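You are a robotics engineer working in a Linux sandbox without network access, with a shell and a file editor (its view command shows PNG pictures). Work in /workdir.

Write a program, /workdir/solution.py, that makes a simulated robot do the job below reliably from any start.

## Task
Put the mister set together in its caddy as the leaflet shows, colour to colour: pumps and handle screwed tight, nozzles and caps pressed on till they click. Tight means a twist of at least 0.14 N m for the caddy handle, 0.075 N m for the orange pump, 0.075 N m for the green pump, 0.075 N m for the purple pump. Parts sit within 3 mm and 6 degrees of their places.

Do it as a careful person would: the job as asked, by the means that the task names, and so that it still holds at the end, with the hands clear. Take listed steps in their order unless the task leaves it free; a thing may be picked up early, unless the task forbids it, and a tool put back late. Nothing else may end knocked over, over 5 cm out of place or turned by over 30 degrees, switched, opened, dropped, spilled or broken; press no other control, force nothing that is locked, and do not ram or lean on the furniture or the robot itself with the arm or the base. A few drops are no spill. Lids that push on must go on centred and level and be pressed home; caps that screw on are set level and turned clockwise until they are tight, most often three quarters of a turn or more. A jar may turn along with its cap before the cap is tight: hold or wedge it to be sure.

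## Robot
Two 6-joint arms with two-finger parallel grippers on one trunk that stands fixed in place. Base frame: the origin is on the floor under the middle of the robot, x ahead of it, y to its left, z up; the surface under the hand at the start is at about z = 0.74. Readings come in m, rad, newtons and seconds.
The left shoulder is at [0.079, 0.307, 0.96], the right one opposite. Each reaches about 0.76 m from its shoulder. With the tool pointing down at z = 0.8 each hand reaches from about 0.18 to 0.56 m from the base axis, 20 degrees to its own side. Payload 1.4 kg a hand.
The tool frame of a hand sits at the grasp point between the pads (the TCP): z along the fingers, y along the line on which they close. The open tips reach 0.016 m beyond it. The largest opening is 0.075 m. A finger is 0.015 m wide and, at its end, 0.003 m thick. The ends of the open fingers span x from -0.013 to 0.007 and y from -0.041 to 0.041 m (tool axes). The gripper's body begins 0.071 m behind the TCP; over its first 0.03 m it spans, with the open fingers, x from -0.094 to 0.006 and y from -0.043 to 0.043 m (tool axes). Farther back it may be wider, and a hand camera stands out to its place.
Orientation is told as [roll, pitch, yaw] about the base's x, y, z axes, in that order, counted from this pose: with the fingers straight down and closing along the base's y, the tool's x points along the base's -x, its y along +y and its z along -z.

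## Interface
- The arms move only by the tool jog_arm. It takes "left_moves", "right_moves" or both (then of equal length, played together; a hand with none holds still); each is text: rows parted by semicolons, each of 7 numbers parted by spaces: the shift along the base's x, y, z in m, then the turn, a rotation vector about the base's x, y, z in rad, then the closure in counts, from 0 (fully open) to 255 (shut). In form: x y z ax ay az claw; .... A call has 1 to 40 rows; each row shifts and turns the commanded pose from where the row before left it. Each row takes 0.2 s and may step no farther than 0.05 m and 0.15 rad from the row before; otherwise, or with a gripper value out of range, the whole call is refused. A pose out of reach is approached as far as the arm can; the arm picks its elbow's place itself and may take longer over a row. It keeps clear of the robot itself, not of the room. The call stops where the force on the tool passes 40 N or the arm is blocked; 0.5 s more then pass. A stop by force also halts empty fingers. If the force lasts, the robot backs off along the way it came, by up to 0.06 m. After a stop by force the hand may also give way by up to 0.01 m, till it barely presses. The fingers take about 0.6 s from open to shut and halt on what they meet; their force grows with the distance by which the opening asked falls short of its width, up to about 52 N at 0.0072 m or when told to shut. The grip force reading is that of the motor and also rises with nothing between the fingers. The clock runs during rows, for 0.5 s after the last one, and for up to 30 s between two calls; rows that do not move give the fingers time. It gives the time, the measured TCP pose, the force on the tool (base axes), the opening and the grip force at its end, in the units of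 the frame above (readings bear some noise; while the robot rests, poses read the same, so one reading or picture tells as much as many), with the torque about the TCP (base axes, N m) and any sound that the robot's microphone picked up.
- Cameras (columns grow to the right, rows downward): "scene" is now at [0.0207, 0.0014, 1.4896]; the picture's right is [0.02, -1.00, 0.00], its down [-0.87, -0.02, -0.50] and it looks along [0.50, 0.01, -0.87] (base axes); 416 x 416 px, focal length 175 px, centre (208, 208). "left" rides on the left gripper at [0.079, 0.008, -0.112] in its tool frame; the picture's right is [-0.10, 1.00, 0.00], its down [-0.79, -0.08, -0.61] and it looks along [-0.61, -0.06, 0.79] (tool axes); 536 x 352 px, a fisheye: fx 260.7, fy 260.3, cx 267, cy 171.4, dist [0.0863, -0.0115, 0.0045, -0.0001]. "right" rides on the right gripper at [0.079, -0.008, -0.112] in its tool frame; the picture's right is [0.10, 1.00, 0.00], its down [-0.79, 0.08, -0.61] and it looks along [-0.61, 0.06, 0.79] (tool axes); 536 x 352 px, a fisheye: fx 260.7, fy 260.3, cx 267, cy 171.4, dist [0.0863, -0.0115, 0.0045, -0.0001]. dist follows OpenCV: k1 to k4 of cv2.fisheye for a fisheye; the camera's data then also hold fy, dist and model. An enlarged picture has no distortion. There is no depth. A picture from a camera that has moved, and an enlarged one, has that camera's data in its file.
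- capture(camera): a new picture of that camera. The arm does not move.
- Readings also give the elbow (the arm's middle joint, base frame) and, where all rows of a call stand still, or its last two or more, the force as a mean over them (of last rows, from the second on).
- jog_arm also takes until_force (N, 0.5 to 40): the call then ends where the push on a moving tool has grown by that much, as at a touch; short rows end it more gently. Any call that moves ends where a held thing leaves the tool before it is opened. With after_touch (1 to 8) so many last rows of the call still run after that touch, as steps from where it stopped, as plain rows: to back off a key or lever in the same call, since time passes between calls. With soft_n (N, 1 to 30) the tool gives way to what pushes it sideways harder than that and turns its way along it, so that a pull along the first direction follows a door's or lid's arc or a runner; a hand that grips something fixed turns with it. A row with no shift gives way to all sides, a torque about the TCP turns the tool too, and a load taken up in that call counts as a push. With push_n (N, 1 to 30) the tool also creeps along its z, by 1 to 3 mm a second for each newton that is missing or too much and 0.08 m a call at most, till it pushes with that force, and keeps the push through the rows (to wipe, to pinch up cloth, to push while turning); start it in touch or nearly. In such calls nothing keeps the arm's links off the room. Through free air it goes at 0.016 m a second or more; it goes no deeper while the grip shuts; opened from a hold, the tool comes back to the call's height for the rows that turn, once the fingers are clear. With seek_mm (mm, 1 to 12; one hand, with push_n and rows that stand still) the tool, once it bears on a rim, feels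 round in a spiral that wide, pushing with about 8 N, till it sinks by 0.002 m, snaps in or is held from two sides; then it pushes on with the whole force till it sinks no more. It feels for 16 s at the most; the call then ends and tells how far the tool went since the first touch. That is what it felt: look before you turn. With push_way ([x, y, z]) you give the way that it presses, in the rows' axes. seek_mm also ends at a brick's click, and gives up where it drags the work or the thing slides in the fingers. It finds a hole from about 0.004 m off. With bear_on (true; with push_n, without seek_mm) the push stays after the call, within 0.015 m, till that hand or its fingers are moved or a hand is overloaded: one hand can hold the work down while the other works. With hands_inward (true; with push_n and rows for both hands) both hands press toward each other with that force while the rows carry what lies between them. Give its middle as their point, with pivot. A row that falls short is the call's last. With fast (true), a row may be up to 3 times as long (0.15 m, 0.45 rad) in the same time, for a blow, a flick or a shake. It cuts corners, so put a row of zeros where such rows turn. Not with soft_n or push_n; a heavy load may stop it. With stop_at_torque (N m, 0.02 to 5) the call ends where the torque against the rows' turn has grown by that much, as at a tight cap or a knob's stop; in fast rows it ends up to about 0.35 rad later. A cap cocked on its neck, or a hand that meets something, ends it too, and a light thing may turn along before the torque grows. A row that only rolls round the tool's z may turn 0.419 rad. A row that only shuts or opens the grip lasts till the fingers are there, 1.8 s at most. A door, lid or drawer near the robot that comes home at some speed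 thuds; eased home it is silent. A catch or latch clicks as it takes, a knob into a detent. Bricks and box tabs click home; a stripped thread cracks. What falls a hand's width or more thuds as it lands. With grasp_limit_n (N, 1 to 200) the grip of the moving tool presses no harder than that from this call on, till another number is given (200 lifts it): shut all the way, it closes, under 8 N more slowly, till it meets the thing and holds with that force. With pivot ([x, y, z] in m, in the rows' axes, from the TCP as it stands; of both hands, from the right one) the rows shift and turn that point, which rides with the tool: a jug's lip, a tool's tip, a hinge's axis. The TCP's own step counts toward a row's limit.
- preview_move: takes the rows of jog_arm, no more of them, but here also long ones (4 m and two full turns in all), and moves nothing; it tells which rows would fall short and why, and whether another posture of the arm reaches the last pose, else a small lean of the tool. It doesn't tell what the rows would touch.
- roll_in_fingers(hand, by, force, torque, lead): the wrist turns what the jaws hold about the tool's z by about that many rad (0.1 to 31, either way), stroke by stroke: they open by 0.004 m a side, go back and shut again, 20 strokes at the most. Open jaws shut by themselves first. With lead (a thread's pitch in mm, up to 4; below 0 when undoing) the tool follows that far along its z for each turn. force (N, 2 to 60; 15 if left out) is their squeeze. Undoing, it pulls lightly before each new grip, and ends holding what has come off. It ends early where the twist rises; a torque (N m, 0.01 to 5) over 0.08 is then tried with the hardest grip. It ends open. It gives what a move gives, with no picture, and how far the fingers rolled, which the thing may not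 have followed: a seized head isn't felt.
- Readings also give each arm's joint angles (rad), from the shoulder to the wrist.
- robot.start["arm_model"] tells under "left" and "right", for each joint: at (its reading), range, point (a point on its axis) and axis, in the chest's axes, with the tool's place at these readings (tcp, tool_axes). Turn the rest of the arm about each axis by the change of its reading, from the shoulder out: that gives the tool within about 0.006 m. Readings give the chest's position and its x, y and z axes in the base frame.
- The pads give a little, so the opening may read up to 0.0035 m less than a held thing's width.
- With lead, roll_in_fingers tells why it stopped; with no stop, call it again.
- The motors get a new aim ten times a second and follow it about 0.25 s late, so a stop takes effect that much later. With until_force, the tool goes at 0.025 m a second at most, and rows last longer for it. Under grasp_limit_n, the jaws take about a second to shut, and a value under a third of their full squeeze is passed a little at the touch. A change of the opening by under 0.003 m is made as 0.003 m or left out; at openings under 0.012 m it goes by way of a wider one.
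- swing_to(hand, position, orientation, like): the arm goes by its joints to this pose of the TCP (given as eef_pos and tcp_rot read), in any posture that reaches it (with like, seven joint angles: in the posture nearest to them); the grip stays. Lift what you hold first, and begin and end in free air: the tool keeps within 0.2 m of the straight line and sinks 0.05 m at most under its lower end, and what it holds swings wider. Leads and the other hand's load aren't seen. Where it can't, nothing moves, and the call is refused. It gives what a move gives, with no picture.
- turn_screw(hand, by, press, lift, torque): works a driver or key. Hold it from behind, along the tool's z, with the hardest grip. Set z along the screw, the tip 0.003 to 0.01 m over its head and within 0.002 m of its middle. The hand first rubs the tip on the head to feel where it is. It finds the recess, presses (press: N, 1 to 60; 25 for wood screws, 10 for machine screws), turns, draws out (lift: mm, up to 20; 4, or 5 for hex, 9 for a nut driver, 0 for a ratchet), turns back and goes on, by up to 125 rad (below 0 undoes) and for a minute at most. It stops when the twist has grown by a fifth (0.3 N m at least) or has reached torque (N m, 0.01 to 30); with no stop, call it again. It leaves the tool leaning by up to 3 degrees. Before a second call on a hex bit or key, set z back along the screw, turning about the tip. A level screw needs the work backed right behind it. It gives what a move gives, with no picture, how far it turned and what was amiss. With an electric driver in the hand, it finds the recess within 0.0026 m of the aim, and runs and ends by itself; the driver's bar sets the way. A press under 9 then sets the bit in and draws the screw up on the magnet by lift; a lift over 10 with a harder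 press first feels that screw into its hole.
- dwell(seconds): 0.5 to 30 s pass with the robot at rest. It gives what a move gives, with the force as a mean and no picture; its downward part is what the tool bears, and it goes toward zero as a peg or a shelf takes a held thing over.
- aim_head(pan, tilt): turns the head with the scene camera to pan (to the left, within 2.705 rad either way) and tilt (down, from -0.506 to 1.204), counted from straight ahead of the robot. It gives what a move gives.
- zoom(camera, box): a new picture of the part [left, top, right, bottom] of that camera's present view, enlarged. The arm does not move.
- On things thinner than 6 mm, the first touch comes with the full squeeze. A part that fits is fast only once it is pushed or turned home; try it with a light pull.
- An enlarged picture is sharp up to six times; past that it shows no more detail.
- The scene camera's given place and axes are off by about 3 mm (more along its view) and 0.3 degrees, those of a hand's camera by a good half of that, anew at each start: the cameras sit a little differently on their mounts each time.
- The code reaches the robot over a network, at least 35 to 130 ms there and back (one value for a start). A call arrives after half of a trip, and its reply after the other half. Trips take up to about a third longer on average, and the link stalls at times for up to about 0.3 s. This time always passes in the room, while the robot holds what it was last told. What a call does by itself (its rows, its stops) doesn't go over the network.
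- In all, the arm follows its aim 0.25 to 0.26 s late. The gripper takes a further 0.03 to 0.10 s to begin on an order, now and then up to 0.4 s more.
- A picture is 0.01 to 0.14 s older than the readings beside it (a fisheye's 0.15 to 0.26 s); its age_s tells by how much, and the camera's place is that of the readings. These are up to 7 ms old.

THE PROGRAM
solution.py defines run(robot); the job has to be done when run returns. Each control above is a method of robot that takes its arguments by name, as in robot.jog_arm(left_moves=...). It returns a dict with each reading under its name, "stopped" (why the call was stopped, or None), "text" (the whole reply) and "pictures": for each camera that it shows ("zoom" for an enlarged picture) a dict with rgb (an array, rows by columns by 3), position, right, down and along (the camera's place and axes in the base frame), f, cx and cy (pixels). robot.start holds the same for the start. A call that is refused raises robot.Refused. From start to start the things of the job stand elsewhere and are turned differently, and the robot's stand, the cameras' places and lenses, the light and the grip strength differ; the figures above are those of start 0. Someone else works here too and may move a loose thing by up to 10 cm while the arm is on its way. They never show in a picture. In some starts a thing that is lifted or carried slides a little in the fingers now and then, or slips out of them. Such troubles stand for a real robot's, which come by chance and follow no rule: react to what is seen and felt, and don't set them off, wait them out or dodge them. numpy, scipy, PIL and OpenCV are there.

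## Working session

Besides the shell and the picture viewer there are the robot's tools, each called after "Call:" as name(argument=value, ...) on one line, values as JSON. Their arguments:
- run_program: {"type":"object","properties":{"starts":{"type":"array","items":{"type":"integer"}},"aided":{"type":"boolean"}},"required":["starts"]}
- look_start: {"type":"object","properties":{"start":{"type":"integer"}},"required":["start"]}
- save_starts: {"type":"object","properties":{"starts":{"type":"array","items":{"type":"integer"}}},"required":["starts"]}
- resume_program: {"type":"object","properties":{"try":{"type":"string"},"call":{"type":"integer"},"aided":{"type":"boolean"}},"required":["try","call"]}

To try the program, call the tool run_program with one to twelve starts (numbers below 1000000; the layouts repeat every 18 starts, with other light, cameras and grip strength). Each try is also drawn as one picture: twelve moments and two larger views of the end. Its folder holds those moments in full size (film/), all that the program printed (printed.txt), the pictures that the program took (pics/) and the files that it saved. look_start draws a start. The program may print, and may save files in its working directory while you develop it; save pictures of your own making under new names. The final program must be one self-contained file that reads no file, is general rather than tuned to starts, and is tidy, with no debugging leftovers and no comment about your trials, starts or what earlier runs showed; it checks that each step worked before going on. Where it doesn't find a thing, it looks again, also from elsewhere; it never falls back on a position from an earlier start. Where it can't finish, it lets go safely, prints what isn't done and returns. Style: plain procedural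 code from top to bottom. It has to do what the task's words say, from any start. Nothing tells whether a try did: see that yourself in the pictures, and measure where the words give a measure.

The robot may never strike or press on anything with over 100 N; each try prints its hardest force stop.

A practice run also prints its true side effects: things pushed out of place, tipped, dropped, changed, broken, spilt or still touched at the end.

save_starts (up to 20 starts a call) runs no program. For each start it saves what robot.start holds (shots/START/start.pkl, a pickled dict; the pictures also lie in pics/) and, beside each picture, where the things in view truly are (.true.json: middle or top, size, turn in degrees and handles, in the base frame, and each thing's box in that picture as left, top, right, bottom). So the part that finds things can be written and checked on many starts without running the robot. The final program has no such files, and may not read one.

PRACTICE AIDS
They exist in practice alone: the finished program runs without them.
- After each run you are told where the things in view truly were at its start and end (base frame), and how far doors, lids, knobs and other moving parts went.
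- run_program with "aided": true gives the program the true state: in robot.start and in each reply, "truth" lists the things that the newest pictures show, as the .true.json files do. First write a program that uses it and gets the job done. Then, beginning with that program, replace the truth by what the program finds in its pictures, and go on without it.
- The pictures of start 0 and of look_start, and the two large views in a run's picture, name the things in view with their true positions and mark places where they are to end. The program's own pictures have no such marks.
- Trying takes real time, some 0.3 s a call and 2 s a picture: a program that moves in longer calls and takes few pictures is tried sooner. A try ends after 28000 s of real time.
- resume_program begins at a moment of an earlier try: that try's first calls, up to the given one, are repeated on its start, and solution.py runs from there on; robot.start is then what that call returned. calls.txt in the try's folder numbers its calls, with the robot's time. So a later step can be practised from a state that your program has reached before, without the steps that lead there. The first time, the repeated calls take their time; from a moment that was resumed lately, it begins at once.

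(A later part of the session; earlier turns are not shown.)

```bash
cd /workdir && cat src/p7_survey.py
```

```text
# ---------------------------------------------------------------- finding things in a picture

AREA = np.array([[0.17, -0.52], [0.88, 0.52]])  # ahead and to the left, as the head faces at the start
TILE = 76
# For each colour, against the table's white: the range of hue, the least chroma and the most brightness.
TINTS = {'orange': (0.35, 0.95, 0.25, 1), 'green': (2.15, 2.95, 0.16, 1), 'purple': (-1.4, -0.65, 0.16, 1),
         'wood': (0.95, 1.5, 0.2, 1), 'brown': (0.1, 0.95, 0.1, -0.5), 'steel': (-4, 4, 0, -0.3)}
# The parts in the order in which they are put in, with their kinds and colours.
PARTS = {'funnel': ('funnel', 'steel'),
         **{'%s %s' % (colour, kind): (kind, colour) for kind in ('bottle', 'pump', 'nozzle', 'cap') for colour in COLOURS},
         'handle': ('handle', 'brown')}


def overview():
    """One sharp picture of the work area, pieced together from enlarged pictures of the scene camera."""
    lens, pose = world['lens']['scene'], camera_now('scene')
    whole = {'to camera': inverse(pose), 'f': lens['f'], 'centre': np.array([lens['cx'], lens['cy']])}
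    corners = list(itertools.product(*AREA.T, (world['table'], world['table'] + 0.06)))
    corners = project(whole, apply(world['facing'], corners))
    size = np.array(lens['rgb'].shape[1::-1])
    counts = np.minimum(np.ceil(np.ptp(corners, axis=0) / TILE), size // TILE).astype(int)
    first = np.clip((corners.min(0) + corners.max(0) - counts * TILE) / 2, 0, size - counts * TILE).astype(int)
    tiles = [[world['robot'].zoom(camera='scene', box=[int(v) for v in (left, top, left + TILE, top + TILE)])['pictures']['zoom']
              for left in first[0] + TILE * np.arange(counts[0])] for top in first[1] + TILE * np.arange(counts[1])]
    corner = tiles[0][0]
    return with_shades({'camera': 'scene', 'rgb': np.vstack([np.hstack([tile['rgb'] for tile in row]) for row in tiles]),
                        'f': corner['f'], 'centre': np.array([corner['cx'], corner['cy']]) - 0.5,
                        'eye': pose[:3, 3], 'to camera': inverse(pose)})


def tint(view, colour):
    """Which pixels have a colour. The brightest quarter of the picture is taken for the white of the table."""
    if 'tints' not in view:
        some = view['smooth'][::4, ::4].reshape(-1, 3)
        white = np.median(some[some.sum(1) >= np.percentile(some.sum(1), 75)], axis=0)
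        shades = np.log((view['smooth'] + 4) / (white + 4))
        warm, yellow = shades[..., 0] - shades[..., 1], shades[..., 1] - shades[..., 2]
        hue, chroma, bright = np.arctan2(yellow, warm), np.hypot(warm, yellow), shades.mean(2)
        view['tints'] = {name: ((hue > low) & (hue < high) & (chroma > least) & (bright < most)).astype(np.float32)
                         for name, (low, high, least, most) in TINTS.items()}
        view['tints']['steel'] *= chroma < 0.25
        view['tints']['orange'] += view['tints']['wood'] * (view['smooth'][..., 0] > 245)  # glare turns orange yellow
    return view['tints'][colour]


def in_area(points):
    local = apply(inverse(world['facing']), points)[..., :2]
    return ((local > AREA[0]) & (local < AREA[1])).all(-1)


def table_grid(spacing):
    ahead, left = np.meshgrid(*(np.arange(low, high, spacing) for low, high in AREA.T))
    return apply(world['facing'], np.c_[ahead.ravel(), left.ravel(), np.full(ahead.size, world['table'])])


def colour_marks(kind):
    """Points on a block with the colour that they have (weight 1) or lack (weight -1)."""
    if kind == 'caddy':
        marks = [(colour, ring([*place, RING_TOP], 22 * MM, 0.012)[0], 1) for colour, place in SOCKETS.items()]
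        return marks + [('wood', np.vstack([ring([*FUNNEL_HOLE, CADDY_TOP], r, 1)[0] for r in (0.014, 0.028)]), 1)]
    if kind == 'rack':
        along = np.linspace(-0.105, 0.105, 8)
        return [('wood', np.array([(x, y, z) for y in along for x, z in ((-0.034, 0.008), (-0.016, 0.07), (0.016, 0.07))]), 1),
                ('wood', np.array([(x, y, z) for y in along for x, z in ((-0.052, 0), (0.036, 0.07))]), -1)]
    pictures = [(0, y, z) for y in (-0.112, -0.136, -0.16) for z in (0.022, 0.05, 0.078)] + [(0, y, 0.032) for y in (-0.02, 0, 0.02)]
    paper = [(0, y, z) for y in (-0.19, -0.08, -0.05, 0.06) for z in (0.02, 0.05, 0.08)]
    return [('wood', np.array(pictures), 1), ('wood', np.array(paper), -1)]


def find_block(view, kind, spots, yaws):
    """The pose near one of the spots and yaws at which a block best shows in a picture, and how well it shows."""
    others = [thing for thing in others_than(kind) if thing['state'] == 'loose']
    for thing in others:
        spots = spots[distance_to(thing, spots + UP * 0.005) > 0.03]
    lean = turn([0, LEAFLET_LEAN if kind == 'leaflet' else 0, 0])
    scores = np.zeros((len(yaws), len(spots)))
    for colour, points, weight in colour_marks(kind):
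        blurred = cv2.GaussianBlur(tint(view, colour), (0, 0), 2.5)
        for k, yaw in enumerate(yaws):
            scores[k] += weight * sample(blurred, project(view, spots[:, None] + apply(turn(UP * yaw) @ lean, points))).mean(1)
    best = (0.0, None)
    for _ in range(8):
        k, j = np.unravel_index(np.argmax(scores), scores.shape)
        scores[np.ix_(np.cos(yaws - yaws[k]) > 0.99, length(spots - spots[j]) < 0.02)] = -1
        frame = shift(spots[j]) @ turn(UP * yaws[k])
        solids = others_than(kind) if kind != 'caddy' else others + carried_by_caddy(frame)
        pose, share, _ = fit(view, [(kind, np.eye(4))], frame @ lean, frame, [0.01, 0.01, 0, 0, 0, 0.1], 0.01, solids)
        if share > best[0]:
            best = (share, pose)
    return best


def carried_by_caddy(pose):
    """The parts that have been set, as they would stand with the caddy at a pose."""
    return [dict(thing, pose=pose @ inverse(things['caddy']['pose']) @ thing['pose'])
            for thing in things.values() if thing['state'] != 'loose']


def at_rest(kind, point, yaw, tilt):
    """The pose of a part that rests on a level top, with the middle of its coloured stretch over a point of that top."""
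    z, r = SHAPES[kind]['profile'].T
    pose = turn(UP * yaw) @ turn([0, tilt, 0])
    over = apply(pose, UP * SHAPES[kind]['coloured'].mean()) * [1, 1, 0]
    return shift(point - over + UP * (r * np.sin(tilt) - z * np.cos(tilt)).max()) @ pose


def fit_resting(view, name, pose, reach):
    """Fit a part that rests on something to a picture. Gives its pose, and how well its lines and colour show."""
    kind, colour = PARTS[name]
    low, high = SHAPES[kind]['coloured']
    frame = shift(apply(pose, UP * (low + high) / 2)) @ turn(UP * heading(pose[:, 2]))
    spread = [reach, reach] + ([2 * MM, 0, 0.05, 0.3] if is_lying(pose) else [1 * MM, 0.003, 0.003, 0])
    pose, share, _ = fit(view, [(kind, np.eye(4))], pose, frame, spread, reach, others_than(name))
    inner = apply(pose, np.vstack([ring(UP * z, 0.6 * SHAPES[kind]['radius'], 1)[0] for z in np.linspace(low, high, 7)[1:-1]]))
    inner = inner[in_picture(view, project(view, inner)) & ~hidden(view, inner, others_than(name), MM)]
    if len(inner) < 10:
        return pose, 0.0
    coloured = sample(tint(view, colour), project(view, inner)[None]).mean()
    across = unit(np.cross(pose[:3, 2], view['eye'] - frame[:3, 3])) * (SHAPES[kind]['radius'] + 4 * MM)
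    beside = apply(pose, np.outer(np.linspace(low, high, 7), UP)) + np.array([across, -across])[:, None]
    spills = sample(tint(view, colour), project(view, beside)).mean() * (kind != 'funnel')
    return pose, share * min(1.0, coloured / 0.6) * min(1.0, 0.7 + len(inner) / 150) * (1 - 0.5 * spills)


def blobs(view, name, height):
    """Where the clearest patches of a part's colour and size lie, taken to be at a height, that nothing known explains."""
    kind, colour = PARTS[name]
    middle = on_level(view, np.array(view['rgb'].shape[1::-1]) / 2, height)
    size = SHAPES[kind]['radius'] * view['f'] / apply(view['to camera'], middle)[2]
    mask = cv2.resize(tint(view, colour), None, fx=0.5, fy=0.5, interpolation=cv2.INTER_AREA)
    strength = cv2.GaussianBlur(mask, (0, 0), 0.3 * size) - cv2.GaussianBlur(mask, (0, 0), 0.8 * size)
    window = np.ones((int(size / 2) * 2 + 1,) * 2, np.uint8)
    rows, columns = np.nonzero((strength >= cv2.dilate(strength, window)) & (strength > 0.12))
    points = on_level(view, 2 * np.c_[columns, rows][np.argsort(-strength[rows, columns])] + 0.5, height)
    points = points[in_area(points)]
    return points[~hidden(view, points, others_than(name), 0.0)][:5]


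def guesses(view, name):
    """Poses from which to fit a part: as it usually rests and, once something has gone wrong, as it may have fallen."""
    kind = PARTS[name][0]
    poses = []
    if kind == 'funnel' and 'rack' in things:
        poses = [things['rack']['pose'] @ shift([0, y, FUNNEL_IN_RACK]) for y in RACK_HOLES]
    for tilt in SHAPES[kind]['tilts'][:None if world['upset'] else 1 - bool(poses)]:
        height = apply(at_rest(kind, UP * world['table'], 0, tilt), UP * SHAPES[kind]['coloured'].mean())[2]
        for point in blobs(view, name, height):
            point[2] = world['table']
            poses += [at_rest(kind, point, yaw, tilt) for yaw in (np.arange(0, 6.28, 0.35) if np.sin(tilt) > 0.5 else [0])]
    return poses


def find_part(view, name, poses):
    """Of some rough poses, the one from which a part best fits a picture without standing in something else."""
    best = (0.0, None)
    for pose in poses:
        pose, score = fit_resting(view, name, pose, 0.8 * SHAPES[PARTS[name][0]]['radius'])
        if score > best[0]:
            axis = apply(pose, np.outer(np.linspace(*SHAPES[PARTS[name][0]]['coloured'], 3), UP))
            if all(distance_to(other, axis).min() > 2 * MM for other in others_than(name)):
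                best = (score, pose)
    return best


def find_parts(view, names):
    """Add those of the named parts that a picture shows, the clearest first."""
    tried = {}
    for needed in (0.82, 0.7, 0.6) if view['camera'] != 'scene' else (0.82, 0.72):
        for name in sorted(names, key=lambda name: -SHAPES[PARTS[name][0]]['radius']):
            if name not in things:
                if name not in tried or tried[name][0] != len(things):
                    tried[name] = (len(things), *find_part(view, name, guesses(view, name)))
                _, score, pose = tried[name]
                if score > needed:
                    things[name] = new_thing(PARTS[name][0], pose, PARTS[name][1])
                    say('  found', name, '%.2f' % score, pose[:3, 3] * 1000, pose[:3, 2])


def find_clutter(view):
    """Take patches of colour that nothing known explains for low boxes."""
    mask = cv2.morphologyEx(sum(tint(view, colour) for colour in COLOURS), cv2.MORPH_OPEN, np.ones((5, 5), np.uint8))
    count, labels, stats, _ = cv2.connectedComponentsWithStats((mask[::3, ::3] > 0).astype(np.uint8))
    for label in range(1, count):
        if 30 < stats[label, cv2.CC_STAT_AREA] < 1000:
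            points = on_level(view, 3 * np.argwhere(labels == label)[:, ::-1], world['table'] + 0.012)
            points = points[~hidden(view, points, things.values(), 3 * MM)]
            if len(points) > 30:
                middle, size, angle = cv2.minAreaRect(points[:, :2].astype(np.float32))
                boxes = np.array([[(0, 0, 0.01), (size[0] / 2, size[1] / 2, 0.01)]])
                things['clutter %d' % label] = new_thing('clutter', standing_at([*middle, np.radians(angle)], world['table']), None, boxes)


def find_blocks(view):
    """Find the caddy, the rack and the leaflet, unless they still are where they were."""
    facing = heading(world['facing'][:, 0])
    spots = table_grid(0.008)
    spots = spots[in_picture(view, project(view, spots))]
    wooden = sample(cv2.GaussianBlur(tint(view, 'wood'), (0, 0), 12), project(view, spots + UP * 0.02)[None])[0] > 0.15
    for kind, where, yaws, needed in (('caddy', spots[wooden], np.arange(0, 6.28, 0.14), 0.65),
                                      ('rack', spots[wooden], facing + np.arange(-1.57, 1.57, 0.07), 0.5),
                                      ('leaflet', spots, facing + np.arange(-0.7, 0.7, 0.07), 0.45)):
        share = 0.0
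        if kind in things:
            pose = things[kind]['pose']
            pose, share, _ = fit(view, [(kind, np.eye(4))], pose, shift(pose[:3, 3]), [0.01, 0.01, 0, 0, 0, 0.1], 0.01, others_than(kind))
        if share < needed + 0.1 and len(where):
            share, pose = max((share, pose if share else None), find_block(view, kind, where, yaws), key=lambda found: found[0])
        say('  block', kind, '%.2f' % share)
        if share > needed and kind == 'caddy' and kind in things:
            set_caddy(pose)
        elif share > needed:
            things[kind] = new_thing(kind, pose)
    if 'caddy' not in things:
        raise Trouble('the caddy is not to be seen')


def drop_the_gone(view):
    """Forget loose parts that a picture should show but does not, and follow those that have shifted."""
    for name in [name for name in PARTS if name in things and things[name]['state'] == 'loose']:
        thing = things[name]
        axis = apply(thing['pose'], np.outer(np.linspace(*SHAPES[thing['kind']]['coloured'], 5), UP))
        if in_picture(view, project(view, axis)).all() and not hidden(view, axis, others_than(name), 3 * MM).any():
            pose, score = fit_resting(view, name, thing['pose'], 8 * MM)
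            if score < 0.55 and not thing.get('out of sight'):
                del things[name]
            elif score > 0.8 and length(pose[:3, 3] - thing['pose'][:3, 3]) > 8 * MM:
                thing['pose'] = pose


# ---------------------------------------------------------------- surveying the table

def missing():
    return [name for name in PARTS if name not in things]


def field():
    """The outline of the stretch on which the things of the job stand, and which therefore is table."""
    feet = [middle_of(thing)[None, :2] for name, thing in things.items() if name in PARTS and thing['state'] != 'held']
    feet += [apply(things[kind]['pose'], CORNERS * BLOCKS[kind][0, 1])[:, :2] for kind in ('caddy', 'rack') if kind in things]
    world['feet'] = cv2.convexHull(np.vstack([world.get('feet', feet[0]), *feet]).astype(np.float32))[:, 0]
    return world['feet']


def outside_field(points):
    outline_points = field()
    return np.array([-cv2.pointPolygonTest(outline_points, (float(x), float(y)), True) for x, y, _ in points])


def look_onto(points, weights, radius):
    """A picture from the hand's camera that can best see some points."""
    middle = np.average(points, 0, weights)
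    best = (0.0, None, None)
    for hand in HANDS:
        for q, eye in zip(*viewpoints(hand, middle, (0.22, 0.3, 0.38), 0.03)):
            clear = ~hidden({'camera': 'scene', 'eye': eye}, points, [t for t in things.values() if t['boxes'] is not None
                                                                      or distance_to(t, middle) > 0.005], 2 * MM)
            score = (weights @ clear) * (1 + unit(eye - middle)[2]) / np.sqrt(length(eye - middle)) / (1 + 0.05 * q[5] ** 2)
            if score > best[0]:
                best = (score, hand, q)
    return look_from(best[1], best[2], middle, radius) if best[0] else None


def behind_arms(view, points):
    """Which points the robot's arms hide from the scene camera."""
    joints = [np.vstack([arm['point'][0], chain(arm, arm['q'])[1]]) for arm in arms.values()]
    links = np.vstack([np.linspace(own[:-1], own[1:], 8).reshape(-1, 3) for own in joints])
    return (length(np.cross(links - view['eye'], unit(points - view['eye'])[:, None])) < 0.06).any(1)


def unexplained(view, colour):
    """Points on the table at which a picture shows a colour that no known thing accounts for."""
    pixels = 4 * np.argwhere(cv2.erode(tint(view, colour), np.ones((3, 3), np.uint8))[::4, ::4] > 0)[:, ::-1]
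    points = on_level(view, pixels, world['table'] + 0.012)
    points = points[in_area(points)]
    return points[~hidden(view, points, [t for t in things.values() if t['colour'] == colour or t['kind'] in ('caddy', 'leaflet')], 4 * MM)]


def hiding_places(view, name):
    """Points at which a part that a picture does not show may be, and how likely each is."""
    kind, colour = PARTS[name]
    points = table_grid(0.012)
    points[:, 2] = apply(at_rest(kind, points[0], 0, SHAPES[kind]['tilts'][0]), UP * SHAPES[kind]['coloured'].mean())[2]
    points = points[hidden(view, points, others_than('leaflet'), -1 * MM) | behind_arms(view, points)
                    | ~in_picture(view, project(view, points))]
    points = points[np.min([distance_to(thing, points) for thing in things.values()], axis=0) > 3 * MM]
    weights = np.exp(-np.maximum(outside_field(points), 0) / 0.08)
    traces = unexplained(view, colour)
    traces = traces[outside_field(traces) < 0.03]
    traces = traces[::len(traces) // 200 + 1]
    return np.vstack([points, traces]), np.r_[weights, np.full(len(traces), min(5.0, 60 / (len(traces) + 1)))]


def hunt(name, points, weights, count):
    """Look for a part with the hands' cameras, at the likeliest points first."""
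    for _ in range(count):
        if name in things or not len(points):
            return
        near = length(points[:, None] - points[weights > 0.2 * weights.max()]) < 0.07
        near = near[:, np.argmax(weights @ near)]
        view = look_onto(points[near], weights[near], 0.13)
        if view:
            sought = missing()
            find_parts(view, sought)
            for found in set(sought) & set(things):
                things[found].update({'out of sight': True, 'seen closely': True})
            weights = weights * np.where(in_picture(view, project(view, points), 20) & ~hidden(view, points, things.values(), MM), 0.02, 1)
        weights[near] *= 0.4


def look_closely(name):
    """Tell from close by which way a lying part points."""
    thing = things[name]
    low, high = SHAPES[thing['kind']]['coloured']
    middle = apply(thing['pose'], UP * (low + high) / 2)
    points = np.vstack([middle, ring(middle, 0.02, 1)[0]])
    view = look_onto(points, np.r_[6.0, np.ones(len(points) - 1)], 0.09)
    del things[name]
    if view:
        find_parts(view, [name] + missing())
    if name not in things:
        raise Trouble('the %s is not where it seemed to be' % name)
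    things[name].update({'out of sight': thing.get('out of sight'), 'seen closely': True})


def survey(names, count):
    """Bring the map of the table up to date, and look from elsewhere for those of the named parts that do not show."""
    for hand in HANDS:
        park(hand)
    view = overview()
    for name in [name for name in things if name.startswith('clutter')]:
        del things[name]
    find_blocks(view)
    drop_the_gone(view)
    find_parts(view, missing())
    for name, places in [(name, hiding_places(view, name)) for name in names if name not in things]:
        hunt(name, *places, count)
    find_clutter(view)


def get_ready():
    """Map the table, calibrate both arms on the caddy, and bring the scene camera into line with them."""
    world.update({'sightings': [], 'scene fix': np.eye(4), 'table': 0.74})
    world.pop('feet', None)
    things.clear()
    survey([], 0)
    seen = things['caddy']['pose']
    for hand in HANDS:
        sight_caddy(hand, 8)
    park(HANDS[-1])
    seen, share, _ = fit(look('scene', seen[:3, 3], 0.15), [('caddy', np.eye(4))], seen, seen, [0.02, 0.02, 0, 0, 0, 0.1], 0.02,
                         others_than('caddy'))
    if share < 0.6:
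        raise Trouble('the caddy has moved')
    world['scene fix'] = things['caddy']['pose'] @ inverse(seen)
    for thing in others_than('caddy'):
        thing['pose'] = world['scene fix'] @ thing['pose']
    survey(PARTS, 3)
```

```bash
cd /workdir && cat src/p8_handling.py
```

```text
# ---------------------------------------------------------------- choosing grasps

# For each kind: the height at which the pads take it, its width there and the squeeze (N).
GRIPS = {'bottle': (47 * MM, 36 * MM, 30), 'funnel': (37 * MM, 36 * MM, 20), 'pump': (66 * MM, 27 * MM, 30),
         'nozzle': (11 * MM, 14.4 * MM, 30), 'cap': (19 * MM, 27 * MM, 30), 'handle': (131 * MM, 27.6 * MM, 50)}
# Ways to grasp: how much wider than the part the jaws open, how deep it sits in them, and what that way costs.
GRASPS = ((20 * MM, 10 * MM, 0), (10 * MM, 10 * MM, 2), (10 * MM, 13 * MM, 4))
LEANS = np.radians(np.arange(-170, 181, 10))
YAWS = np.radians(np.arange(-180, 180, 12))
STAND_OFF = 50 * MM
REGRASP_COST = 10


def hold_for(kind, lean, depth=10 * MM):
    """A part's pose in the tool's frame, with its axis crossing the pads and the fingers leaning against it."""
    height = GRIPS[kind][0]
    if abs(lean) > 1.7 and kind in ('cap', 'nozzle'):
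        height = SHAPES[kind]['height'] - height
    return shift([-4 * MM, 0, depth]) @ inverse(tool_pose(UP * height, 0, lean))


def spins_of(pose):
    """The equal poses of a round part that let the jaws close level: all round if it stands, two if it lies."""
    if not is_lying(pose):
        return np.array([pose @ turn(UP * yaw) for yaw in YAWS])
    rise = heading(pose[2, :2])
    return np.array([pose @ turn(UP * yaw) for yaw in (rise, rise + np.pi)])


def in_field(hand, point):
    """Whether a point in the tool's frame lies in the field of the hand's camera."""
    _, down, along = apply(inverse(arms[hand]['mount']), point)
    return abs(np.arctan2(down, along)) < 0.6


def strain_of(hand, tools, width, skip, rise=None, watched=(0, 0, 30 * MM)):
    """How awkward it is to come to each of these tool poses; infinite where it cannot be done.

    The tool comes along its fingers, or straight down from a rise. On the way its camera should see the watched point.
    """
    cost = np.full(len(tools), np.inf)
    index = np.flatnonzero(tools[:, 2, 2] < -0.3)
    if len(index):
        ways = np.array([tools[index]] * 3)
        ways[..., :3, 3] += np.array([0, 0.4, 1])[:, None, None] * (-STAND_OFF * tools[index, :3, 2] if rise is None else UP * rise)
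        q, room = motor_angles(hand, ways)
        balls = hand_balls(width)
        lowest = (tools[index, 2, :3] @ balls[:, :3].T - balls[:, 3]).min(1) + tools[index, 2, 3]
        usable = (room.min(0) > 0.03) & (lowest > world['table'] + 0.5 * MM)
        index, q, room, near = index[usable], q[:, usable], room.min(0)[usable], ways[1, usable]
    if len(index):
        gap = clearance(hand, q.reshape(-1, 6), balls, skip, -10 * MM).reshape(3, -1).min(0)
        sight = np.linspace(watched, arms[hand]['mount'][:3, 3], 16)[1:]
        sight = sight @ near[:, :3, :3].transpose(0, 2, 1) + near[:, None, :3, 3]
        blind = np.any([distance_to(thing, sight).min(1) < 2 * MM for thing in others_than(*skip)], axis=0)
        blind = blind + 3 * (not in_field(hand, watched))
        cost[index] = np.where(gap > 0.5 * MM, 3 * blind + (np.maximum(12 * MM - gap, 0) / (4 * MM)) ** 2
                               + (np.maximum(0.2 - room, 0) / 0.08) ** 2 + (np.maximum(1.25 - q[..., 2].min(0), 0) / 0.2) ** 2
                               + (1 + tools[index, 2, 2]) / 0.17 + 0.3 * q[0, :, 5] ** 2, np.inf)
    return cost


def around(name):
    """The names of a part and of what it is fitted on, which do not count as being in the hand's way."""
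    return [name] + [other for other in stack_under(name) if PARTS[other][0] != 'bottle' or PARTS[name][0] == 'pump']


def best_grasp(hand, name, lean):
    """The easiest way to take a part with the fingers at this lean: cost, tool pose and opening."""
    thing = things[name]
    best = (np.inf, None, None)
    for extra, depth, price in GRASPS:
        if best[0] > price + 3:
            tools = spins_of(thing['pose']) @ inverse(hold_for(thing['kind'], lean, depth))
            width = GRIPS[thing['kind']][1] + extra
            cost = price + strain_of(hand, tools, width, around(name))
            if cost.min() < best[0]:
                best = (cost.min(), tools[np.argmin(cost)], width)
    return best


def best_spin(hand, name, hold):
    """The easiest way to bring a part down on its seat in this hold: the cost, and the part's pose."""
    kind = things[name]['kind']
    poses = spins_of(place_of(name))
    cost = 1.5 * strain_of(hand, poses @ inverse(hold), GRIPS[kind][1] + 8 * MM, around(name), FITS[kind]['rise'],
                           apply(hold, lip_of(name)))
    return cost.min(), poses[np.argmin(cost)]


def resting_places(name):
    """Poses in which a part can be put down on bare table, as groups of equal spins."""
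    thing = things[name]
    spots = table_grid(0.02)
    spots = spots[outside_field(spots) < -0.01]
    tilts = SHAPES[thing['kind']]['tilts'][:2 if thing['pose'][2, 2] < -0.8 else 1]
    room = np.min([distance_to(other, spots + UP * 0.01) for other in others_than(name)], axis=0)
    chosen = []
    for spot in spots[np.argsort(-room)][:np.sum(room > 0.035)]:
        if len(chosen) < 30 and all(length(spot - other) > 0.055 for other in chosen):
            chosen.append(spot)
    poses = [at_rest(thing['kind'], spot, yaw, tilt) for spot in chosen for tilt in tilts
             for yaw in (YAWS[::2] if np.sin(tilt) > 0.5 else [0])]
    balls = load_balls(thing['kind'], np.eye(4))[:, :3]
    points = np.array([apply(pose, balls) for pose in poses]).reshape(-1, len(balls), 3)
    free = np.min([distance_to(other, points).min(1) for other in others_than(name)], axis=0) > 0.012
    return [spins_of(pose) for pose, clear in zip(poses, free) if clear]


def resting_strain(hand, name, places, hold):
    """For each resting place, the strain of its easiest spin in this hold, and the number of that spin."""
    width = GRIPS[things[name]['kind']][1] + GRASPS[0][0]
    cost = strain_of(hand, np.concatenate(places) @ inverse(hold), width, [name], STAND_OFF)
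    groups = np.split(cost, np.cumsum([len(place) for place in places])[:-1])
    return np.array([group.min() for group in groups]), [np.argmin(group) for group in groups]


def detours(name, direct):
    """The cost from each hold, and from each resting place, to the seat when the part may be put down on the way."""
    places = resting_places(name)
    if not places:
        return direct, places, np.zeros(0)
    kind = things[name]['kind']
    strain = np.array([[resting_strain(hand, name, places, hold_for(kind, lean))[0] for lean in LEANS] for hand in HANDS])
    holding = direct
    for _ in range(3):
        resting = (strain + holding[..., None]).min((0, 1)) + REGRASP_COST
        holding = np.minimum(direct, (strain + resting).min(2))
    return holding, places, resting


def direct_costs(name):
    return np.array([[best_spin(hand, name, hold_for(things[name]['kind'], lean))[0] for lean in LEANS] for hand in HANDS])


def plan_pick(name):
    """The hand, tool pose and opening with which to take a part, so that it gets to its seat most easily."""
    grasps = [[best_grasp(hand, name, lean) for lean in LEANS] for hand in HANDS]
    first = np.array([[grasp[0] for grasp in row] for row in grasps])
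    onward = direct_costs(name)
    if (first + onward).min() > first.min() + REGRASP_COST + 5:
        onward = detours(name, onward)[0]
    k, j = np.unravel_index(np.argmin(first + onward), first.shape)
    say(' plan', name, HANDS[k], 'lean %.0f' % np.degrees(LEANS[j]), 'grasp %.1f onward %.1f' % (first[k, j], onward[k, j]))
    if not np.isfinite(first[k, j] + onward[k, j]):
        raise Trouble('neither hand can get the %s to its place' % name)
    return (HANDS[k], *grasps[k][j][1:])


def plan_put(hand, name):
    """Where to take a held part: whether to its seat or to a resting place, and in which pose."""
    hold = arms[hand]['hold']
    cost, pose = best_spin(hand, name, hold)
    if cost > REGRASP_COST + 5:
        _, places, resting = detours(name, direct_costs(name))
        if places:
            strain, spins = resting_strain(hand, name, places, hold)
            k = np.argmin(strain + resting)
            say(' put: direct %.1f, resting %.1f + %.1f' % (cost, strain[k], resting[k]), places[k][0][:3, 3] * 1000)
            if strain[k] + resting[k] < cost:
                return False, places[k][spins[k]]
    if not np.isfinite(cost):
        raise Trouble('the %s cannot be set down as it is held' % name)
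    return True, pose


# ---------------------------------------------------------------- picking and putting down

def look_at(hand, name, reach):
    return look(hand, middle_of(things[name]), things[name]['extent'] + reach)


def still_held(hand):
    return abs(arms[hand]['width'] + 1.5 * MM - GRIPS[things[arms[hand]['load']]['kind']][1]) < 4.5 * MM


def refit_load(hand, view):
    """Fit the held part's pose in the fingers to a picture; if it has slid or swung in them, search wider."""
    arm = arms[hand]
    thing, tool = things[arm['load']], tool_now(hand)
    pieces = [(thing['kind'], np.eye(4))]
    frame = shift(apply(tool, [-4 * MM, 0, 10 * MM])) @ turn(UP * (heading(tool[:, 1]) - np.pi / 2))
    pose, share, _ = fit(view, pieces, thing['pose'], frame, [0.7 * MM, 1 * MM, 1.5 * MM, 0.015, 0.04, 0.015], 3 * MM)
    for angle in (0, -0.15, 0.15, -0.35, 0.35, -0.6, 0.6) if share < 0.7 else ():
        start = frame @ turn([0, angle, 0]) @ inverse(frame) @ thing['pose']
        wide, wide_share, _ = fit(view, pieces, start, frame, [2 * MM, 1 * MM, 5 * MM, 0.015, 0.15, 0.015], 8 * MM)
        if wide_share > share + 0.1:
            pose, share = wide, wide_share
    if share < 0.45 or not still_held(hand):
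        raise Trouble('the %s is not in the hand as it should be' % arm['load'])
    arm['hold'], thing['pose'] = inverse(tool) @ pose, pose


def grasp(name):
    """Look at a part from close by and take hold of it. Gives the hand that holds it."""
    if is_lying(things[name]['pose']) and not things[name].get('seen closely'):
        look_closely(name)
    hand, tool, width = plan_pick(name)
    arm, thing = arms[hand], things[name]
    take_turn(hand)
    open_to(hand, FULL_OPENING if width > 45 * MM else width + 15 * MM)
    travel(hand, motor_angles(hand, tool @ shift(-UP * STAND_OFF))[0])
    open_to(hand, width)
    before = thing['pose']
    if thing['state'] == 'started':
        inspect(hand, name, [height_over_place(name)])
    else:
        thing['pose'], score = fit_resting(look_at(hand, name, 20 * MM), name, before, 12 * MM)
        if score < 0.5:
            del things[name]
            raise Trouble('the %s is not where it was' % name)
    pose = thing['pose']
    tool = pose @ inverse(before) @ tool
    if not np.isfinite(strain_of(hand, tool[None], width - 3 * MM, around(name))[0]):
        raise Trouble('the %s has to be taken in another way' % name)
    glide(hand, tool @ shift(-UP * 25 * MM))
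    glide(hand, tool, 0.3)
    squeeze(hand, GRIPS[thing['kind']][2])
    hold = inverse(tool_now(hand)) @ pose
    off_centre = apply(hold, UP * GRIPS[thing['kind']][0])[1]
    arm.update(load=name, hold=shift([0, -off_centre, 0]) @ hold)
    thing['state'] = 'held'
    if not still_held(hand):
        raise Trouble('the fingers have missed the %s' % name)
    return hand


def pick(name):
    hand = grasp(name)
    lift(hand, 40 * MM)
    refit_load(hand, look_at(hand, name, 5 * MM))
    return hand


def lift(hand, height):
    """Raise the tool, or as much of that as the arm can, keeping clear of what is over the hand's load."""
    tool = tool_now(hand)
    goals = np.array([shift(unit(UP - back * tool[:3, 2]) * height * share) @ tool for share in (1, 0.6) for back in (0, 0.6, 3)])
    paths = [line(hand, tool, goal) for goal in goals]
    balls, skip = balls_now(hand), around(arms[hand]['load']) if arms[hand]['load'] else ()
    gaps = [min(clearance(hand, path, balls, skip, -10 * MM)[len(path) // 3:].min(), 3 * MM) + min(room.min(), 0) for path, room in paths]
    follow(hand, paths[np.argmax(gaps)][0], 0.4)
    rest(hand)


def let_go(hand, state):
    """Ease off whatever the hand presses with, and open it."""
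    arm = arms[hand]
    follow(hand, [arm['q']], learn=False)
    things[arm['load']]['state'], arm['load'] = state, None
    open_to(hand, arm['width'] + 10 * MM)


def back_off(hand):
    """Draw the open fingers back from a part, by the way that is clearest."""
    tool = tool_now(hand)
    paths = [line(hand, tool, shift(unit(up * UP - tool[:3, 2]) * 45 * MM) @ tool) for up in (1, 0, 10)]
    balls = balls_now(hand)
    gaps = [min(clearance(hand, path, balls, (), -10 * MM).min(), 2 * MM) + min(room.min(), 0) for path, room in paths]
    follow(hand, paths[np.argmax(gaps)][0], 0.5)
    rest(hand)


def put_down(hand, name, pose):
    """Set a held part down on the table."""
    arm = arms[hand]
    travel(hand, motor_angles(hand, shift(UP * STAND_OFF) @ pose @ inverse(arm['hold']))[0], pace=0.7)
    rest(hand)
    refit_load(hand, look_at(hand, name, 5 * MM))
    tool = pose @ inverse(arm['hold'])
    lead = lead_down(hand, tool)
    plunge(hand, shift(UP * 10 * MM) @ tool, STAND_OFF - 10 * MM, lead)
    miss = tool_now(hand)[2, 3] - tool[2, 3] - 10 * MM
    plunge(hand, shift(-UP * (miss + 2 * MM)) @ tool, 21 * MM, lead)
    things[name].update({'out of sight': False, 'seen closely': True})
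    let_go(hand, 'loose')
    things[name]['pose'] = shift((things[name]['pose'] - pose)[:3, 3] * [1, 1, 0]) @ pose
    back_off(hand)
    things[name]['pose'], score = fit_resting(look_at(hand, name, 20 * MM), name, things[name]['pose'], 10 * MM)
    if score < 0.5:
        del things[name]
        raise Trouble('the %s has not stayed where it was put' % name)
```

```bash
cd /workdir && cat src/p9_assembly.py
```

```text
# ---------------------------------------------------------------- setting a part on its seat

# For each kind: the height of its place over its seat's foot; how far above that place it begins its way down, passes
# over its seat, meets the seat's mouth and comes to rest by itself; and the step by which it feels for the mouth.
FITS = {kind: dict(zip(('place', 'rise', 'clear', 'mouth', 'rest', 'step'), np.array(heights) * MM)) for kind, heights in {
    'funnel': (9, 50, 17, 16, 0, 0.8), 'bottle': (9, 50, 17.6, 17, 0, 0.7), 'pump': (17.5, 95, 65.2, 10.2, 6, 0.7),
    'nozzle': (79.2, 40, 7.7, 7.5, 7.5, 1.3), 'cap': (71, 52, 22, 8, 8, 1.0), 'handle': (28.4, 42, 12.6, 12.3, 4, 1.2)}.items()}
# Steps ahead of the camera, the way in which a picture tells least, and across.
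SEARCH = ((0, 0), (1, 0), (-1, 0), (0, 0), (2, 0), (-2, 0), (0.5, 0.6), (-0.5, -0.6), (3, 0), (-3, 0), (0.5, -0.6), (-0.5, 0.6))
PUSH_GRIPS = {'nozzle': 45, 'cap': 35}


def seat_of(name):
    kind, colour = PARTS[name]
    return {'pump': '%s bottle' % colour, 'nozzle': '%s pump' % colour, 'cap': '%s pump' % colour}.get(kind, 'caddy')


def place_of(name):
    kind, colour = PARTS[name]
    across = {'bottle': SOCKETS.get(colour), 'funnel': FUNNEL_HOLE}.get(kind, (0, 0))
    return things[seat_of(name)]['pose'] @ shift([*across, FITS[kind]['place']])


def stack_under(name):
    """The parts that are set in the socket where this one belongs, from the bottle up."""
    below = itertools.takewhile(lambda other: other != name, PARTS)
    return [other for other in below if PARTS[other][1] == PARTS[name][1] and other in things and things[other]['state'] == 'set']


def moved_to(pose, place):
    """A round part's pose, brought to a place with as little turning as it needs."""
    pose = swing(pose[:3, 2], place[:3, 2]) @ pose
    return shift(place[:3, 3] - pose[:3, 3]) @ pose


def refit_seat(view, name, reach):
    """Fit what a part goes on to a picture: the caddy, or the stack in its socket."""
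    if seat_of(name) == 'caddy':
        before = things['caddy']['pose']
        pose, share, _ = fit(view, [('caddy', np.eye(4))], before, before @ shift(UP * CADDY_TOP),
                             [reach, reach, 0.7 * MM, 0.002, 0.002, 5 * reach], reach, others_than('caddy'))
        if share > 0.6:
            set_caddy(pose)
        return share
    stack = stack_under(name)
    before = things[stack[0]]['pose']
    pieces = [(things[part]['kind'], inverse(before) @ things[part]['pose']) for part in stack]
    upright = moved_to(before, shift(before[:3, 3]))
    pose, share, _ = fit(view, pieces, upright, upright, [reach, reach, 0.6 * MM, 0.008, 0.008, 0], reach, others_than(*stack))
    if share > 0.5:
        for part, (_, inner) in zip(stack, pieces):
            things[part]['pose'] = pose @ inner
    return share


def look_at_seat(hand, name):
    """A picture of a part together with its seat."""
    ends = np.array([middle_of(things[name]), place_of(name)[:3, 3] - UP * 15 * MM])
    return look(hand, ends.mean(0), length(ends[1] - ends[0]) / 2 + (70 if seat_of(name) == 'caddy' else 30) * MM)


def check_both(hand, name, reach):
    """Measure the held part and its seat in one picture."""
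    view = look_at_seat(hand, name)
    refit_load(hand, view)
    if refit_seat(view, name, reach) < 0.5 and in_picture(view, project(view, place_of(name)[:3, 3]), 40):
        raise Trouble('the seat of the %s is not where it was' % name)


def lip_of(name):
    """The point of a part, in its own frame, that meets the seat's mouth."""
    return UP * (56 * MM if things[name]['kind'] == 'pump' else 0)


def enter(hand, name, spin):
    """Bring a held part down on its seat. Plunges that end in the air show by how much the aim must be trimmed."""
    arm, kind, lip = arms[hand], things[name]['kind'], lip_of(name)
    heights = FITS[kind]
    lead = lead_down(hand, shift(UP * heights['mouth']) @ spin @ inverse(arm['hold']))
    trim = np.zeros(3)

    def go_to(height, drop):
        goal = shift(offset) @ moved_to(spin, place_of(name)) @ shift(UP * height)
        plunge(hand, shift(trim) @ goal @ inverse(arm['hold']), max(drop, height_over_place(name) - height), lead)
        miss = apply(things[name]['pose'], lip) - apply(goal, lip)
        say('   plunge to %.1f' % (height * 1000), 'miss', miss * 1000, 'trim', trim * 1000)
        return miss

    ahead = level(heading(spin[:3, 3] - camera_now(hand)[:3, 3]))
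    for attempt, (out, across) in enumerate(SEARCH):
        offset = (out * ahead + across * np.cross(UP, ahead)) * heights['step']
        say('  attempt', name, attempt)
        if attempt == 0:
            trim = trim - go_to(heights['clear'] + 13 * MM, 18 * MM)
        trim = trim - go_to(heights['clear'] + 6 * MM, 18 * MM) * (0.8 if attempt == 0 else 0.3)
        check_both(hand, name, 3 * MM)
        for count in range(5):
            miss = go_to(heights['mouth'] + 4.5 * MM, 18 * MM)
            trim = trim - 0.5 * miss
            if length(miss[:2]) < (0.45 + 0.1 * count) * MM and abs(miss[2]) < 2 * MM:
                break
        if kind in PUSH_GRIPS:
            go_to(heights['mouth'] - 1.5 * MM, 24 * MM)
            if press_home(hand, name, 14) or not comes_free(hand, name):
                return
        else:
            go_to(heights['mouth'] - (3 if kind == 'pump' else 6) * MM, 27 * MM)
            if kind == 'pump' or height_over_place(name) < heights['mouth'] - 3 * MM:
                sink(hand, max(height_over_place(name) - heights['rest'], 0), apply(arm['hold'], lip), 3)
                return
    raise Trouble('the %s does not go in' % name)


def height_over_place(name):
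    return apply(inverse(place_of(name)), things[name]['pose'][:3, 3])[2]


def inspect(hand, name, heights):
    """Look at a part that has been left on its seat at one of some heights. Gives its height over its place."""
    thing = things[name]
    thing['pose'] = place_of(name) @ shift(UP * heights[0])
    view = look_at_seat(hand, name)
    refit_seat(view, name, 4 * MM)
    starts = [place_of(name) @ shift(UP * height) for height in heights]
    others = others_than(name, *stack_under(name)[1:])
    pose, share, _ = max((fit(view, [(thing['kind'], np.eye(4))], start, start, [0.5 * MM, 0.5 * MM, 2 * MM, 0.02, 0.02, 0],
                              3 * MM, others) for start in starts), key=lambda result: result[1])
    off = apply(inverse(place_of(name)), pose[:3, 3])
    say('  inspect', name, 'off', off * 1000, 'tilt %.1f' % np.degrees(angle_between(pose[:3, 2], UP)), 'share %.2f' % share)
    if share < 0.5:
        del things[name]
        raise Trouble('the %s is not on its seat' % name)
    thing['pose'] = pose
    return off[2]


def height_seen(hand, name):
    """The height of a held part over its place by a picture alone, which holds also while the arm is bent by a load."""
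    view = look_at_seat(hand, name)
    refit_load(hand, view)
    stack = stack_under(name)
    pump = things[seat_of(name)]['pose']
    pieces = [(things[part]['kind'], inverse(pump) @ things[part]['pose']) for part in stack]
    frame = pump @ shift(UP * FITS[things[name]['kind']]['place'])
    pose, share, _ = fit(view, pieces, pump, frame, [5 * MM] * 3 + [0.03, 0.03, 0], 11 * MM, others_than(*stack))
    if share < 0.5:
        raise Trouble('the seat of the %s does not show' % name)
    eye, foot = apply(inverse(pose @ inverse(pump) @ frame), [view['eye'], things[name]['pose'][:3, 3]])
    height = eye[2] - (foot - eye)[2] * (eye[:2] @ (foot - eye)[:2]) / length((foot - eye)[:2]) ** 2
    say('   seen height %.1f' % (height * 1000), 'foot', foot * 1000, 'tilt', np.degrees(pose[:2, 2]))
    return height


def press_home(hand, name, proof=None):
    """Press a held part down harder and harder till it snaps; but stop if it has not given way at the proof force.

    Tells whether it snapped or gave way.
    """
    arm = arms[hand]
    squeeze(hand, PUSH_GRIPS[things[name]['kind']])
    aim, load, caught = arm['aim'], bearing(hand, arm['q'], arm['hold'][:3, 3], 1.0), False
    for force in range(2, 30, 3):
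        reading = send(hand, np.linspace(arm['aim'], aim + force * load, 4)[1:])
        say('   press', force, reading[hand + '_ft_force'], 'height %.1f' % (height_over_place(name) * 1000))
        if 'snap' in reading['text'] or 'click' in reading['text']:
            caught = True
            break
        if proof and force == 2:
            touch = height_seen(hand, name)
        if force == proof:
            caught = height_seen(hand, name) < touch - 1 * MM
            if not caught:
                break
    send(hand, np.linspace(arm['aim'], aim + 2 * load, force // 4 + 2)[1:])
    return caught


def comes_free(hand, name):
    """Lift a held part a little and tell whether its seat stays behind; if that comes along, put both back."""
    tool = tool_now(hand)
    glide(hand, shift(UP * 11 * MM) @ tool, 0.3, learn=False)
    if height_seen(hand, name) > FITS[things[name]['kind']]['mouth'] + 3 * MM:
        return True
    glide(hand, tool, 0.3, learn=False)
    return False


def leave_on_seat(hand, name):
    """Let go of a part on its seat, and see how it sits."""
    thing = things[name]
    heights, screwed = FITS[thing['kind']], thing['kind'] in THREADS
    let_go(hand, 'started')
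    back_off(hand)
    height = inspect(hand, name, [heights['rest'] * screwed, heights['mouth']])
    thing.update({'out of sight': True, 'seen closely': True})
    if height > heights['rest'] * screwed + (3 if screwed else 2) * MM or angle_between(thing['pose'][:3, 2], UP) > 0.09:
        thing['state'] = 'started' if thing['kind'] in PUSH_GRIPS else 'loose'
        raise Trouble('the %s has not gone home' % name)
    thing['state'] = 'started' if screwed else 'set'


def set_on_seat(hand, name, spin):
    """Bring a held part to its seat and leave it there, pushed home unless it is to be screwed."""
    hover = shift(UP * FITS[things[name]['kind']]['rise']) @ spin @ inverse(arms[hand]['hold'])
    travel(hand, motor_angles(hand, hover)[0], pace=0.7)
    rest(hand)
    check_both(hand, name, 8 * MM)
    enter(hand, name, spin)
    leave_on_seat(hand, name)


def press_again(name):
    """Take hold of a part that has not gone home and press it home, or else lift it off."""
    hand = grasp(name)
    if press_home(hand, name) or not comes_free(hand, name):
        leave_on_seat(hand, name)
    else:
        lift(hand, 30 * MM)


# ---------------------------------------------------------------- screwing

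# For each kind: the thread's pitch.
THREADS = {'pump': 3 * MM, 'handle': 1 * MM}
STROKE_STEP = np.radians(6)


def plan_strokes(name):
    """The hand, and its poses about the foot of a part, for the longest easy stroke clockwise."""
    kind, foot = things[name]['kind'], shift(place_of(name)[:3, 3] + UP * FITS[things[name]['kind']]['rest'] / 2)
    best = (-np.inf, None, None)
    for hand, lean in itertools.product(HANDS, np.radians(np.arange(-20, 61, 10))):
        yaws = azimuth_from(hand, foot[:3, 3]) + np.arange(np.pi, -np.pi, -STROKE_STEP)
        tools = np.array([turn(UP * yaw) for yaw in yaws]) @ inverse(hold_for(kind, lean))
        cost = strain_of(hand, foot @ tools, GRIPS[kind][1] + 12 * MM, around(name), 12 * MM)
        q = motor_angles(hand, foot @ tools)[0]
        cost[1:][np.abs(np.diff(q, axis=0)).max(1) > 0.4] = np.inf
        for count in range(4, 19):
            windows = np.lib.stride_tricks.sliding_window_view(cost, count + 1)
            scores = 5 * np.log(count) - (windows.max(1) + windows.mean(1)) / 2
            if scores.max() > best[0]:
                best = (scores.max(), hand, tools[np.argmax(scores):][:count + 1])
                note = (np.degrees(lean), count * 6, windows[np.argmax(scores)].max())
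    if best[1] is None:
        raise Trouble('neither hand has room to turn the %s' % name)
    say(' strokes', name, best[1], 'lean %.0f sweep %d cost %.1f' % note)
    return best[1:]


def twist_of(reading, hand, axis):
    """The clockwise twist (N m) that the hand gives about the upright line through a point."""
    lever = np.array(reading[hand + '_eef_pos']) - axis
    return (np.array(reading[hand + '_moment']) + np.cross(lever, reading[hand + '_ft_force']))[2]


def stroke_once(hand, name, tools, grip, push, **stop):
    """Grip a part, turn it while bearing down, let go and turn back. Gives the angle turned and the twist at its end."""
    arm, kind = arms[hand], things[name]['kind']
    tools = shift(things[name]['pose'][:3, 3]) @ tools
    axis = things[name]['pose'][:3, 3] + UP * GRIPS[kind][0]
    point = apply(inverse(tools[0]), axis)
    path = motor_angles(hand, tools)[0]
    follow(hand, [path[0]], 0.3, learn=False)
    if abs(squeeze(hand, grip) + 1.5 * MM - GRIPS[kind][1]) > 4.5 * MM:
        raise Trouble('the fingers have missed the %s' % name)
    pressed = np.array([q + bearing(hand, q, point, push) for q in path])
    pressed += np.clip(np.gradient(pressed, axis=0) / 0.003, -1, 1) * arm['band'] - arm['bias']
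    send(hand, np.linspace(arm['aim'], pressed[0], push // 5 + 2)[1:])
    before = tool_now(hand)
    try:
        reading = send(hand, pressed[1:], **stop)
    except Stopped as stopped:
        reading = stopped.args[1]
        if not stop or 'orque' not in str(reading['stopped']):
            raise
    turned = -rotation_vector(tool_now(hand) @ inverse(before))[2]
    twist = twist_of(reading, hand, axis)
    say('   stroke grip %d push %d: turned %.0f twist %.3f' % (grip, push, np.degrees(turned), twist), reading['stopped'],
        'at', (apply(tool_now(hand), point) - axis) * 1000, 'F', reading[hand + '_ft_force'])
    end = np.argmin(length(path - arm['q']))
    send(hand, np.linspace(arm['aim'], arm['q'] - arm['bias'], push // 5 + 2)[1:])
    open_to(hand, GRIPS[kind][1] + 12 * MM)
    follow(hand, path[end::-1], 0.8, learn=False)
    return turned, twist, bool(reading['stopped'])


def screw_pump(hand, name, tools):
    """Run a pump down on its bottle, then tighten it while bearing down so hard that the bottle holds in its socket."""
    thing = things[name]
    height, turned, tightened = inspect(hand, name, [height_over_place(name)]), 0.0, 0.0
    while tightened < np.radians(240):
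        if turned > np.radians(2200):
            raise Trouble('the %s does not run down its thread' % name)
        push = 24 if height < 1.5 * MM else 6 + 6 * int(turned / np.radians(400))
        angle = 0.0
        while angle < np.radians(130):
            angle += max(stroke_once(hand, name, tools, 45 if push > 10 else 25, min(push, 24))[0], STROKE_STEP)
        turned += angle
        tightened += angle * (push >= 24 and height < 1.5 * MM and turned > np.radians(750))
        height = inspect(hand, name, [max(height - angle / (2 * np.pi) * THREADS['pump'], 0), height])
    if height > 1.5 * MM:
        raise Trouble('the %s is not down on its bottle' % name)
    thing['state'] = 'set'


def screw_handle(hand, name, tools):
    """Turn the handle till two strokes in a row end early against a firm twist."""
    thing = things[name]
    turned, checked, firm, limit = thing.get('turned', 0.0), -np.inf, 0, 0.17
    while firm < 2:
        if turned > np.radians(3000) or limit > 0.45:
            raise Trouble('the handle does not come tight')
        height = max(FITS['handle']['rest'] - turned / (2 * np.pi) * THREADS['handle'], 0)
        if turned > checked + np.radians(240):
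            checked = turned
            inspect(hand, name, [height])
        thing['pose'] = place_of(name) @ shift(UP * height)
        angle, twist, stopped = stroke_once(hand, name, tools, 26 if turned < np.radians(1900) else 40, 8,
                                            stop_at_torque=limit + 0.05 * firm)
        turned = thing['turned'] = turned + max(angle, STROKE_STEP)
        firm = firm + 1 if stopped and turned > np.radians(1000) else 0
        limit += 0.04 * (stopped and not firm)
    if inspect(hand, name, [0.0]) > 4 * MM:
        raise Trouble('the handle is not down on the caddy')
    thing['state'] = 'set'


def screw(name):
    hand, tools = plan_strokes(name)
    kind = things[name]['kind']
    start = shift(things[name]['pose'][:3, 3]) @ tools[0]
    take_turn(hand)
    open_to(hand, GRIPS[kind][1] + 16 * MM)
    travel(hand, motor_angles(hand, shift(unit(UP - start[:3, 2]) * 40 * MM) @ start)[0])
    rest(hand)
    inspect(hand, name, [height_over_place(name)])
    glide(hand, shift(things[name]['pose'][:3, 3]) @ tools[0], 0.3)
    (screw_pump if kind == 'pump' else screw_handle)(hand, name, tools)
    back_off(hand)


# ---------------------------------------------------------------- the job

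def holder():
    return next((hand for hand in HANDS if arms[hand]['load']), None)


def is_set(name):
    return name in things and things[name]['state'] == 'set'


def put_in(name):
    """Take a part from wherever it is to its place, putting it down on the way where one grasp will not do."""
    if name not in things:
        survey([name], 6)
    if name not in things:
        raise Trouble('the %s is not to be seen' % name)
    if things[name]['state'] == 'started' and things[name]['kind'] in PUSH_GRIPS:
        press_again(name)
    for _ in range(4):
        if things[name]['state'] in ('loose', 'held'):
            hand = holder() or pick(name)
            to_seat, pose = plan_put(hand, name)
            (set_on_seat if to_seat else put_down)(hand, name, pose)
    if things[name]['state'] == 'started':
        screw(name)
    if not is_set(name):
        raise Trouble('the %s does not get to its place' % name)


def may_be_caught(name):
    """Whether a part that is pushed on is so near its place that lifting it could pull its bottle out."""
    kind, foot = things[name]['kind'], apply(inverse(place_of(name)), things[name]['pose'][:3, 3])
    return kind in PUSH_GRIPS and length(foot[:2]) < 12 * MM and -20 * MM < foot[2] < FITS[kind]['mouth'] + 1 * MM


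def recover():
    """After a trouble: get the hands clear, let go of what is not held properly, and look at the table again."""
    world['upset'] = True
    for hand, arm in arms.items():
        name = arm['load']
        if name and still_held(hand) and may_be_caught(name):
            let_go(hand, 'started')
            things[name]['pose'] = place_of(name) @ shift(UP * FITS[things[name]['kind']]['mouth'] / 2)
            name = None
        if name and still_held(hand):
            lift(hand, 60 * MM)
            try:
                refit_load(hand, look_at(hand, name, 10 * MM))
            except Trouble:
                say('the load is lost from sight')
        if name and not still_held(hand):
            let_go(hand, 'loose')
            del things[name]
        if not arm['load'] and tool_now(hand)[2, 3] < world['table'] + 0.2:
            open_to(hand, min(arm['width'] + 8 * MM, FULL_OPENING))
            back_off(hand)
    survey([], 0)


def do_step(kind):
    """Put in all the parts of one kind, those for the far sockets first, turning to another when one gives trouble."""
    names = sorted((name for name in PARTS if PARTS[name][0] == kind), key=lambda name: -length(place_of(name)[:2, 3]))
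    tries = dict.fromkeys(names, 0)
    while names:
        name = arms[holder()]['load'] if holder() else min(names, key=tries.get)
        try:
            if tries[name] > 5:
                return
            put_in(name)
            names.remove(name)
        except Trouble as trouble:
            print('Trying again:', trouble.args[0])
            say('TROUBLE', trouble.args[0])
            tries[name] += 1
            recover()


def assemble():
    for kind in ('funnel', 'bottle', 'pump', 'nozzle', 'cap', 'handle'):
        do_step(kind)
        if not all(is_set(name) for name in PARTS if PARTS[name][0] == kind):
            break


def run(robot):
    start_up(robot)
    try:
        get_ready()
        assemble()
    except Trouble as trouble:
        print('Giving up:', trouble.args[0])
    for hand in HANDS:
        park(hand)
    undone = [name for name in PARTS if not is_set(name)]
    print('Not done: ' + ', '.join(undone) if undone else 'The mister set is together.')
```

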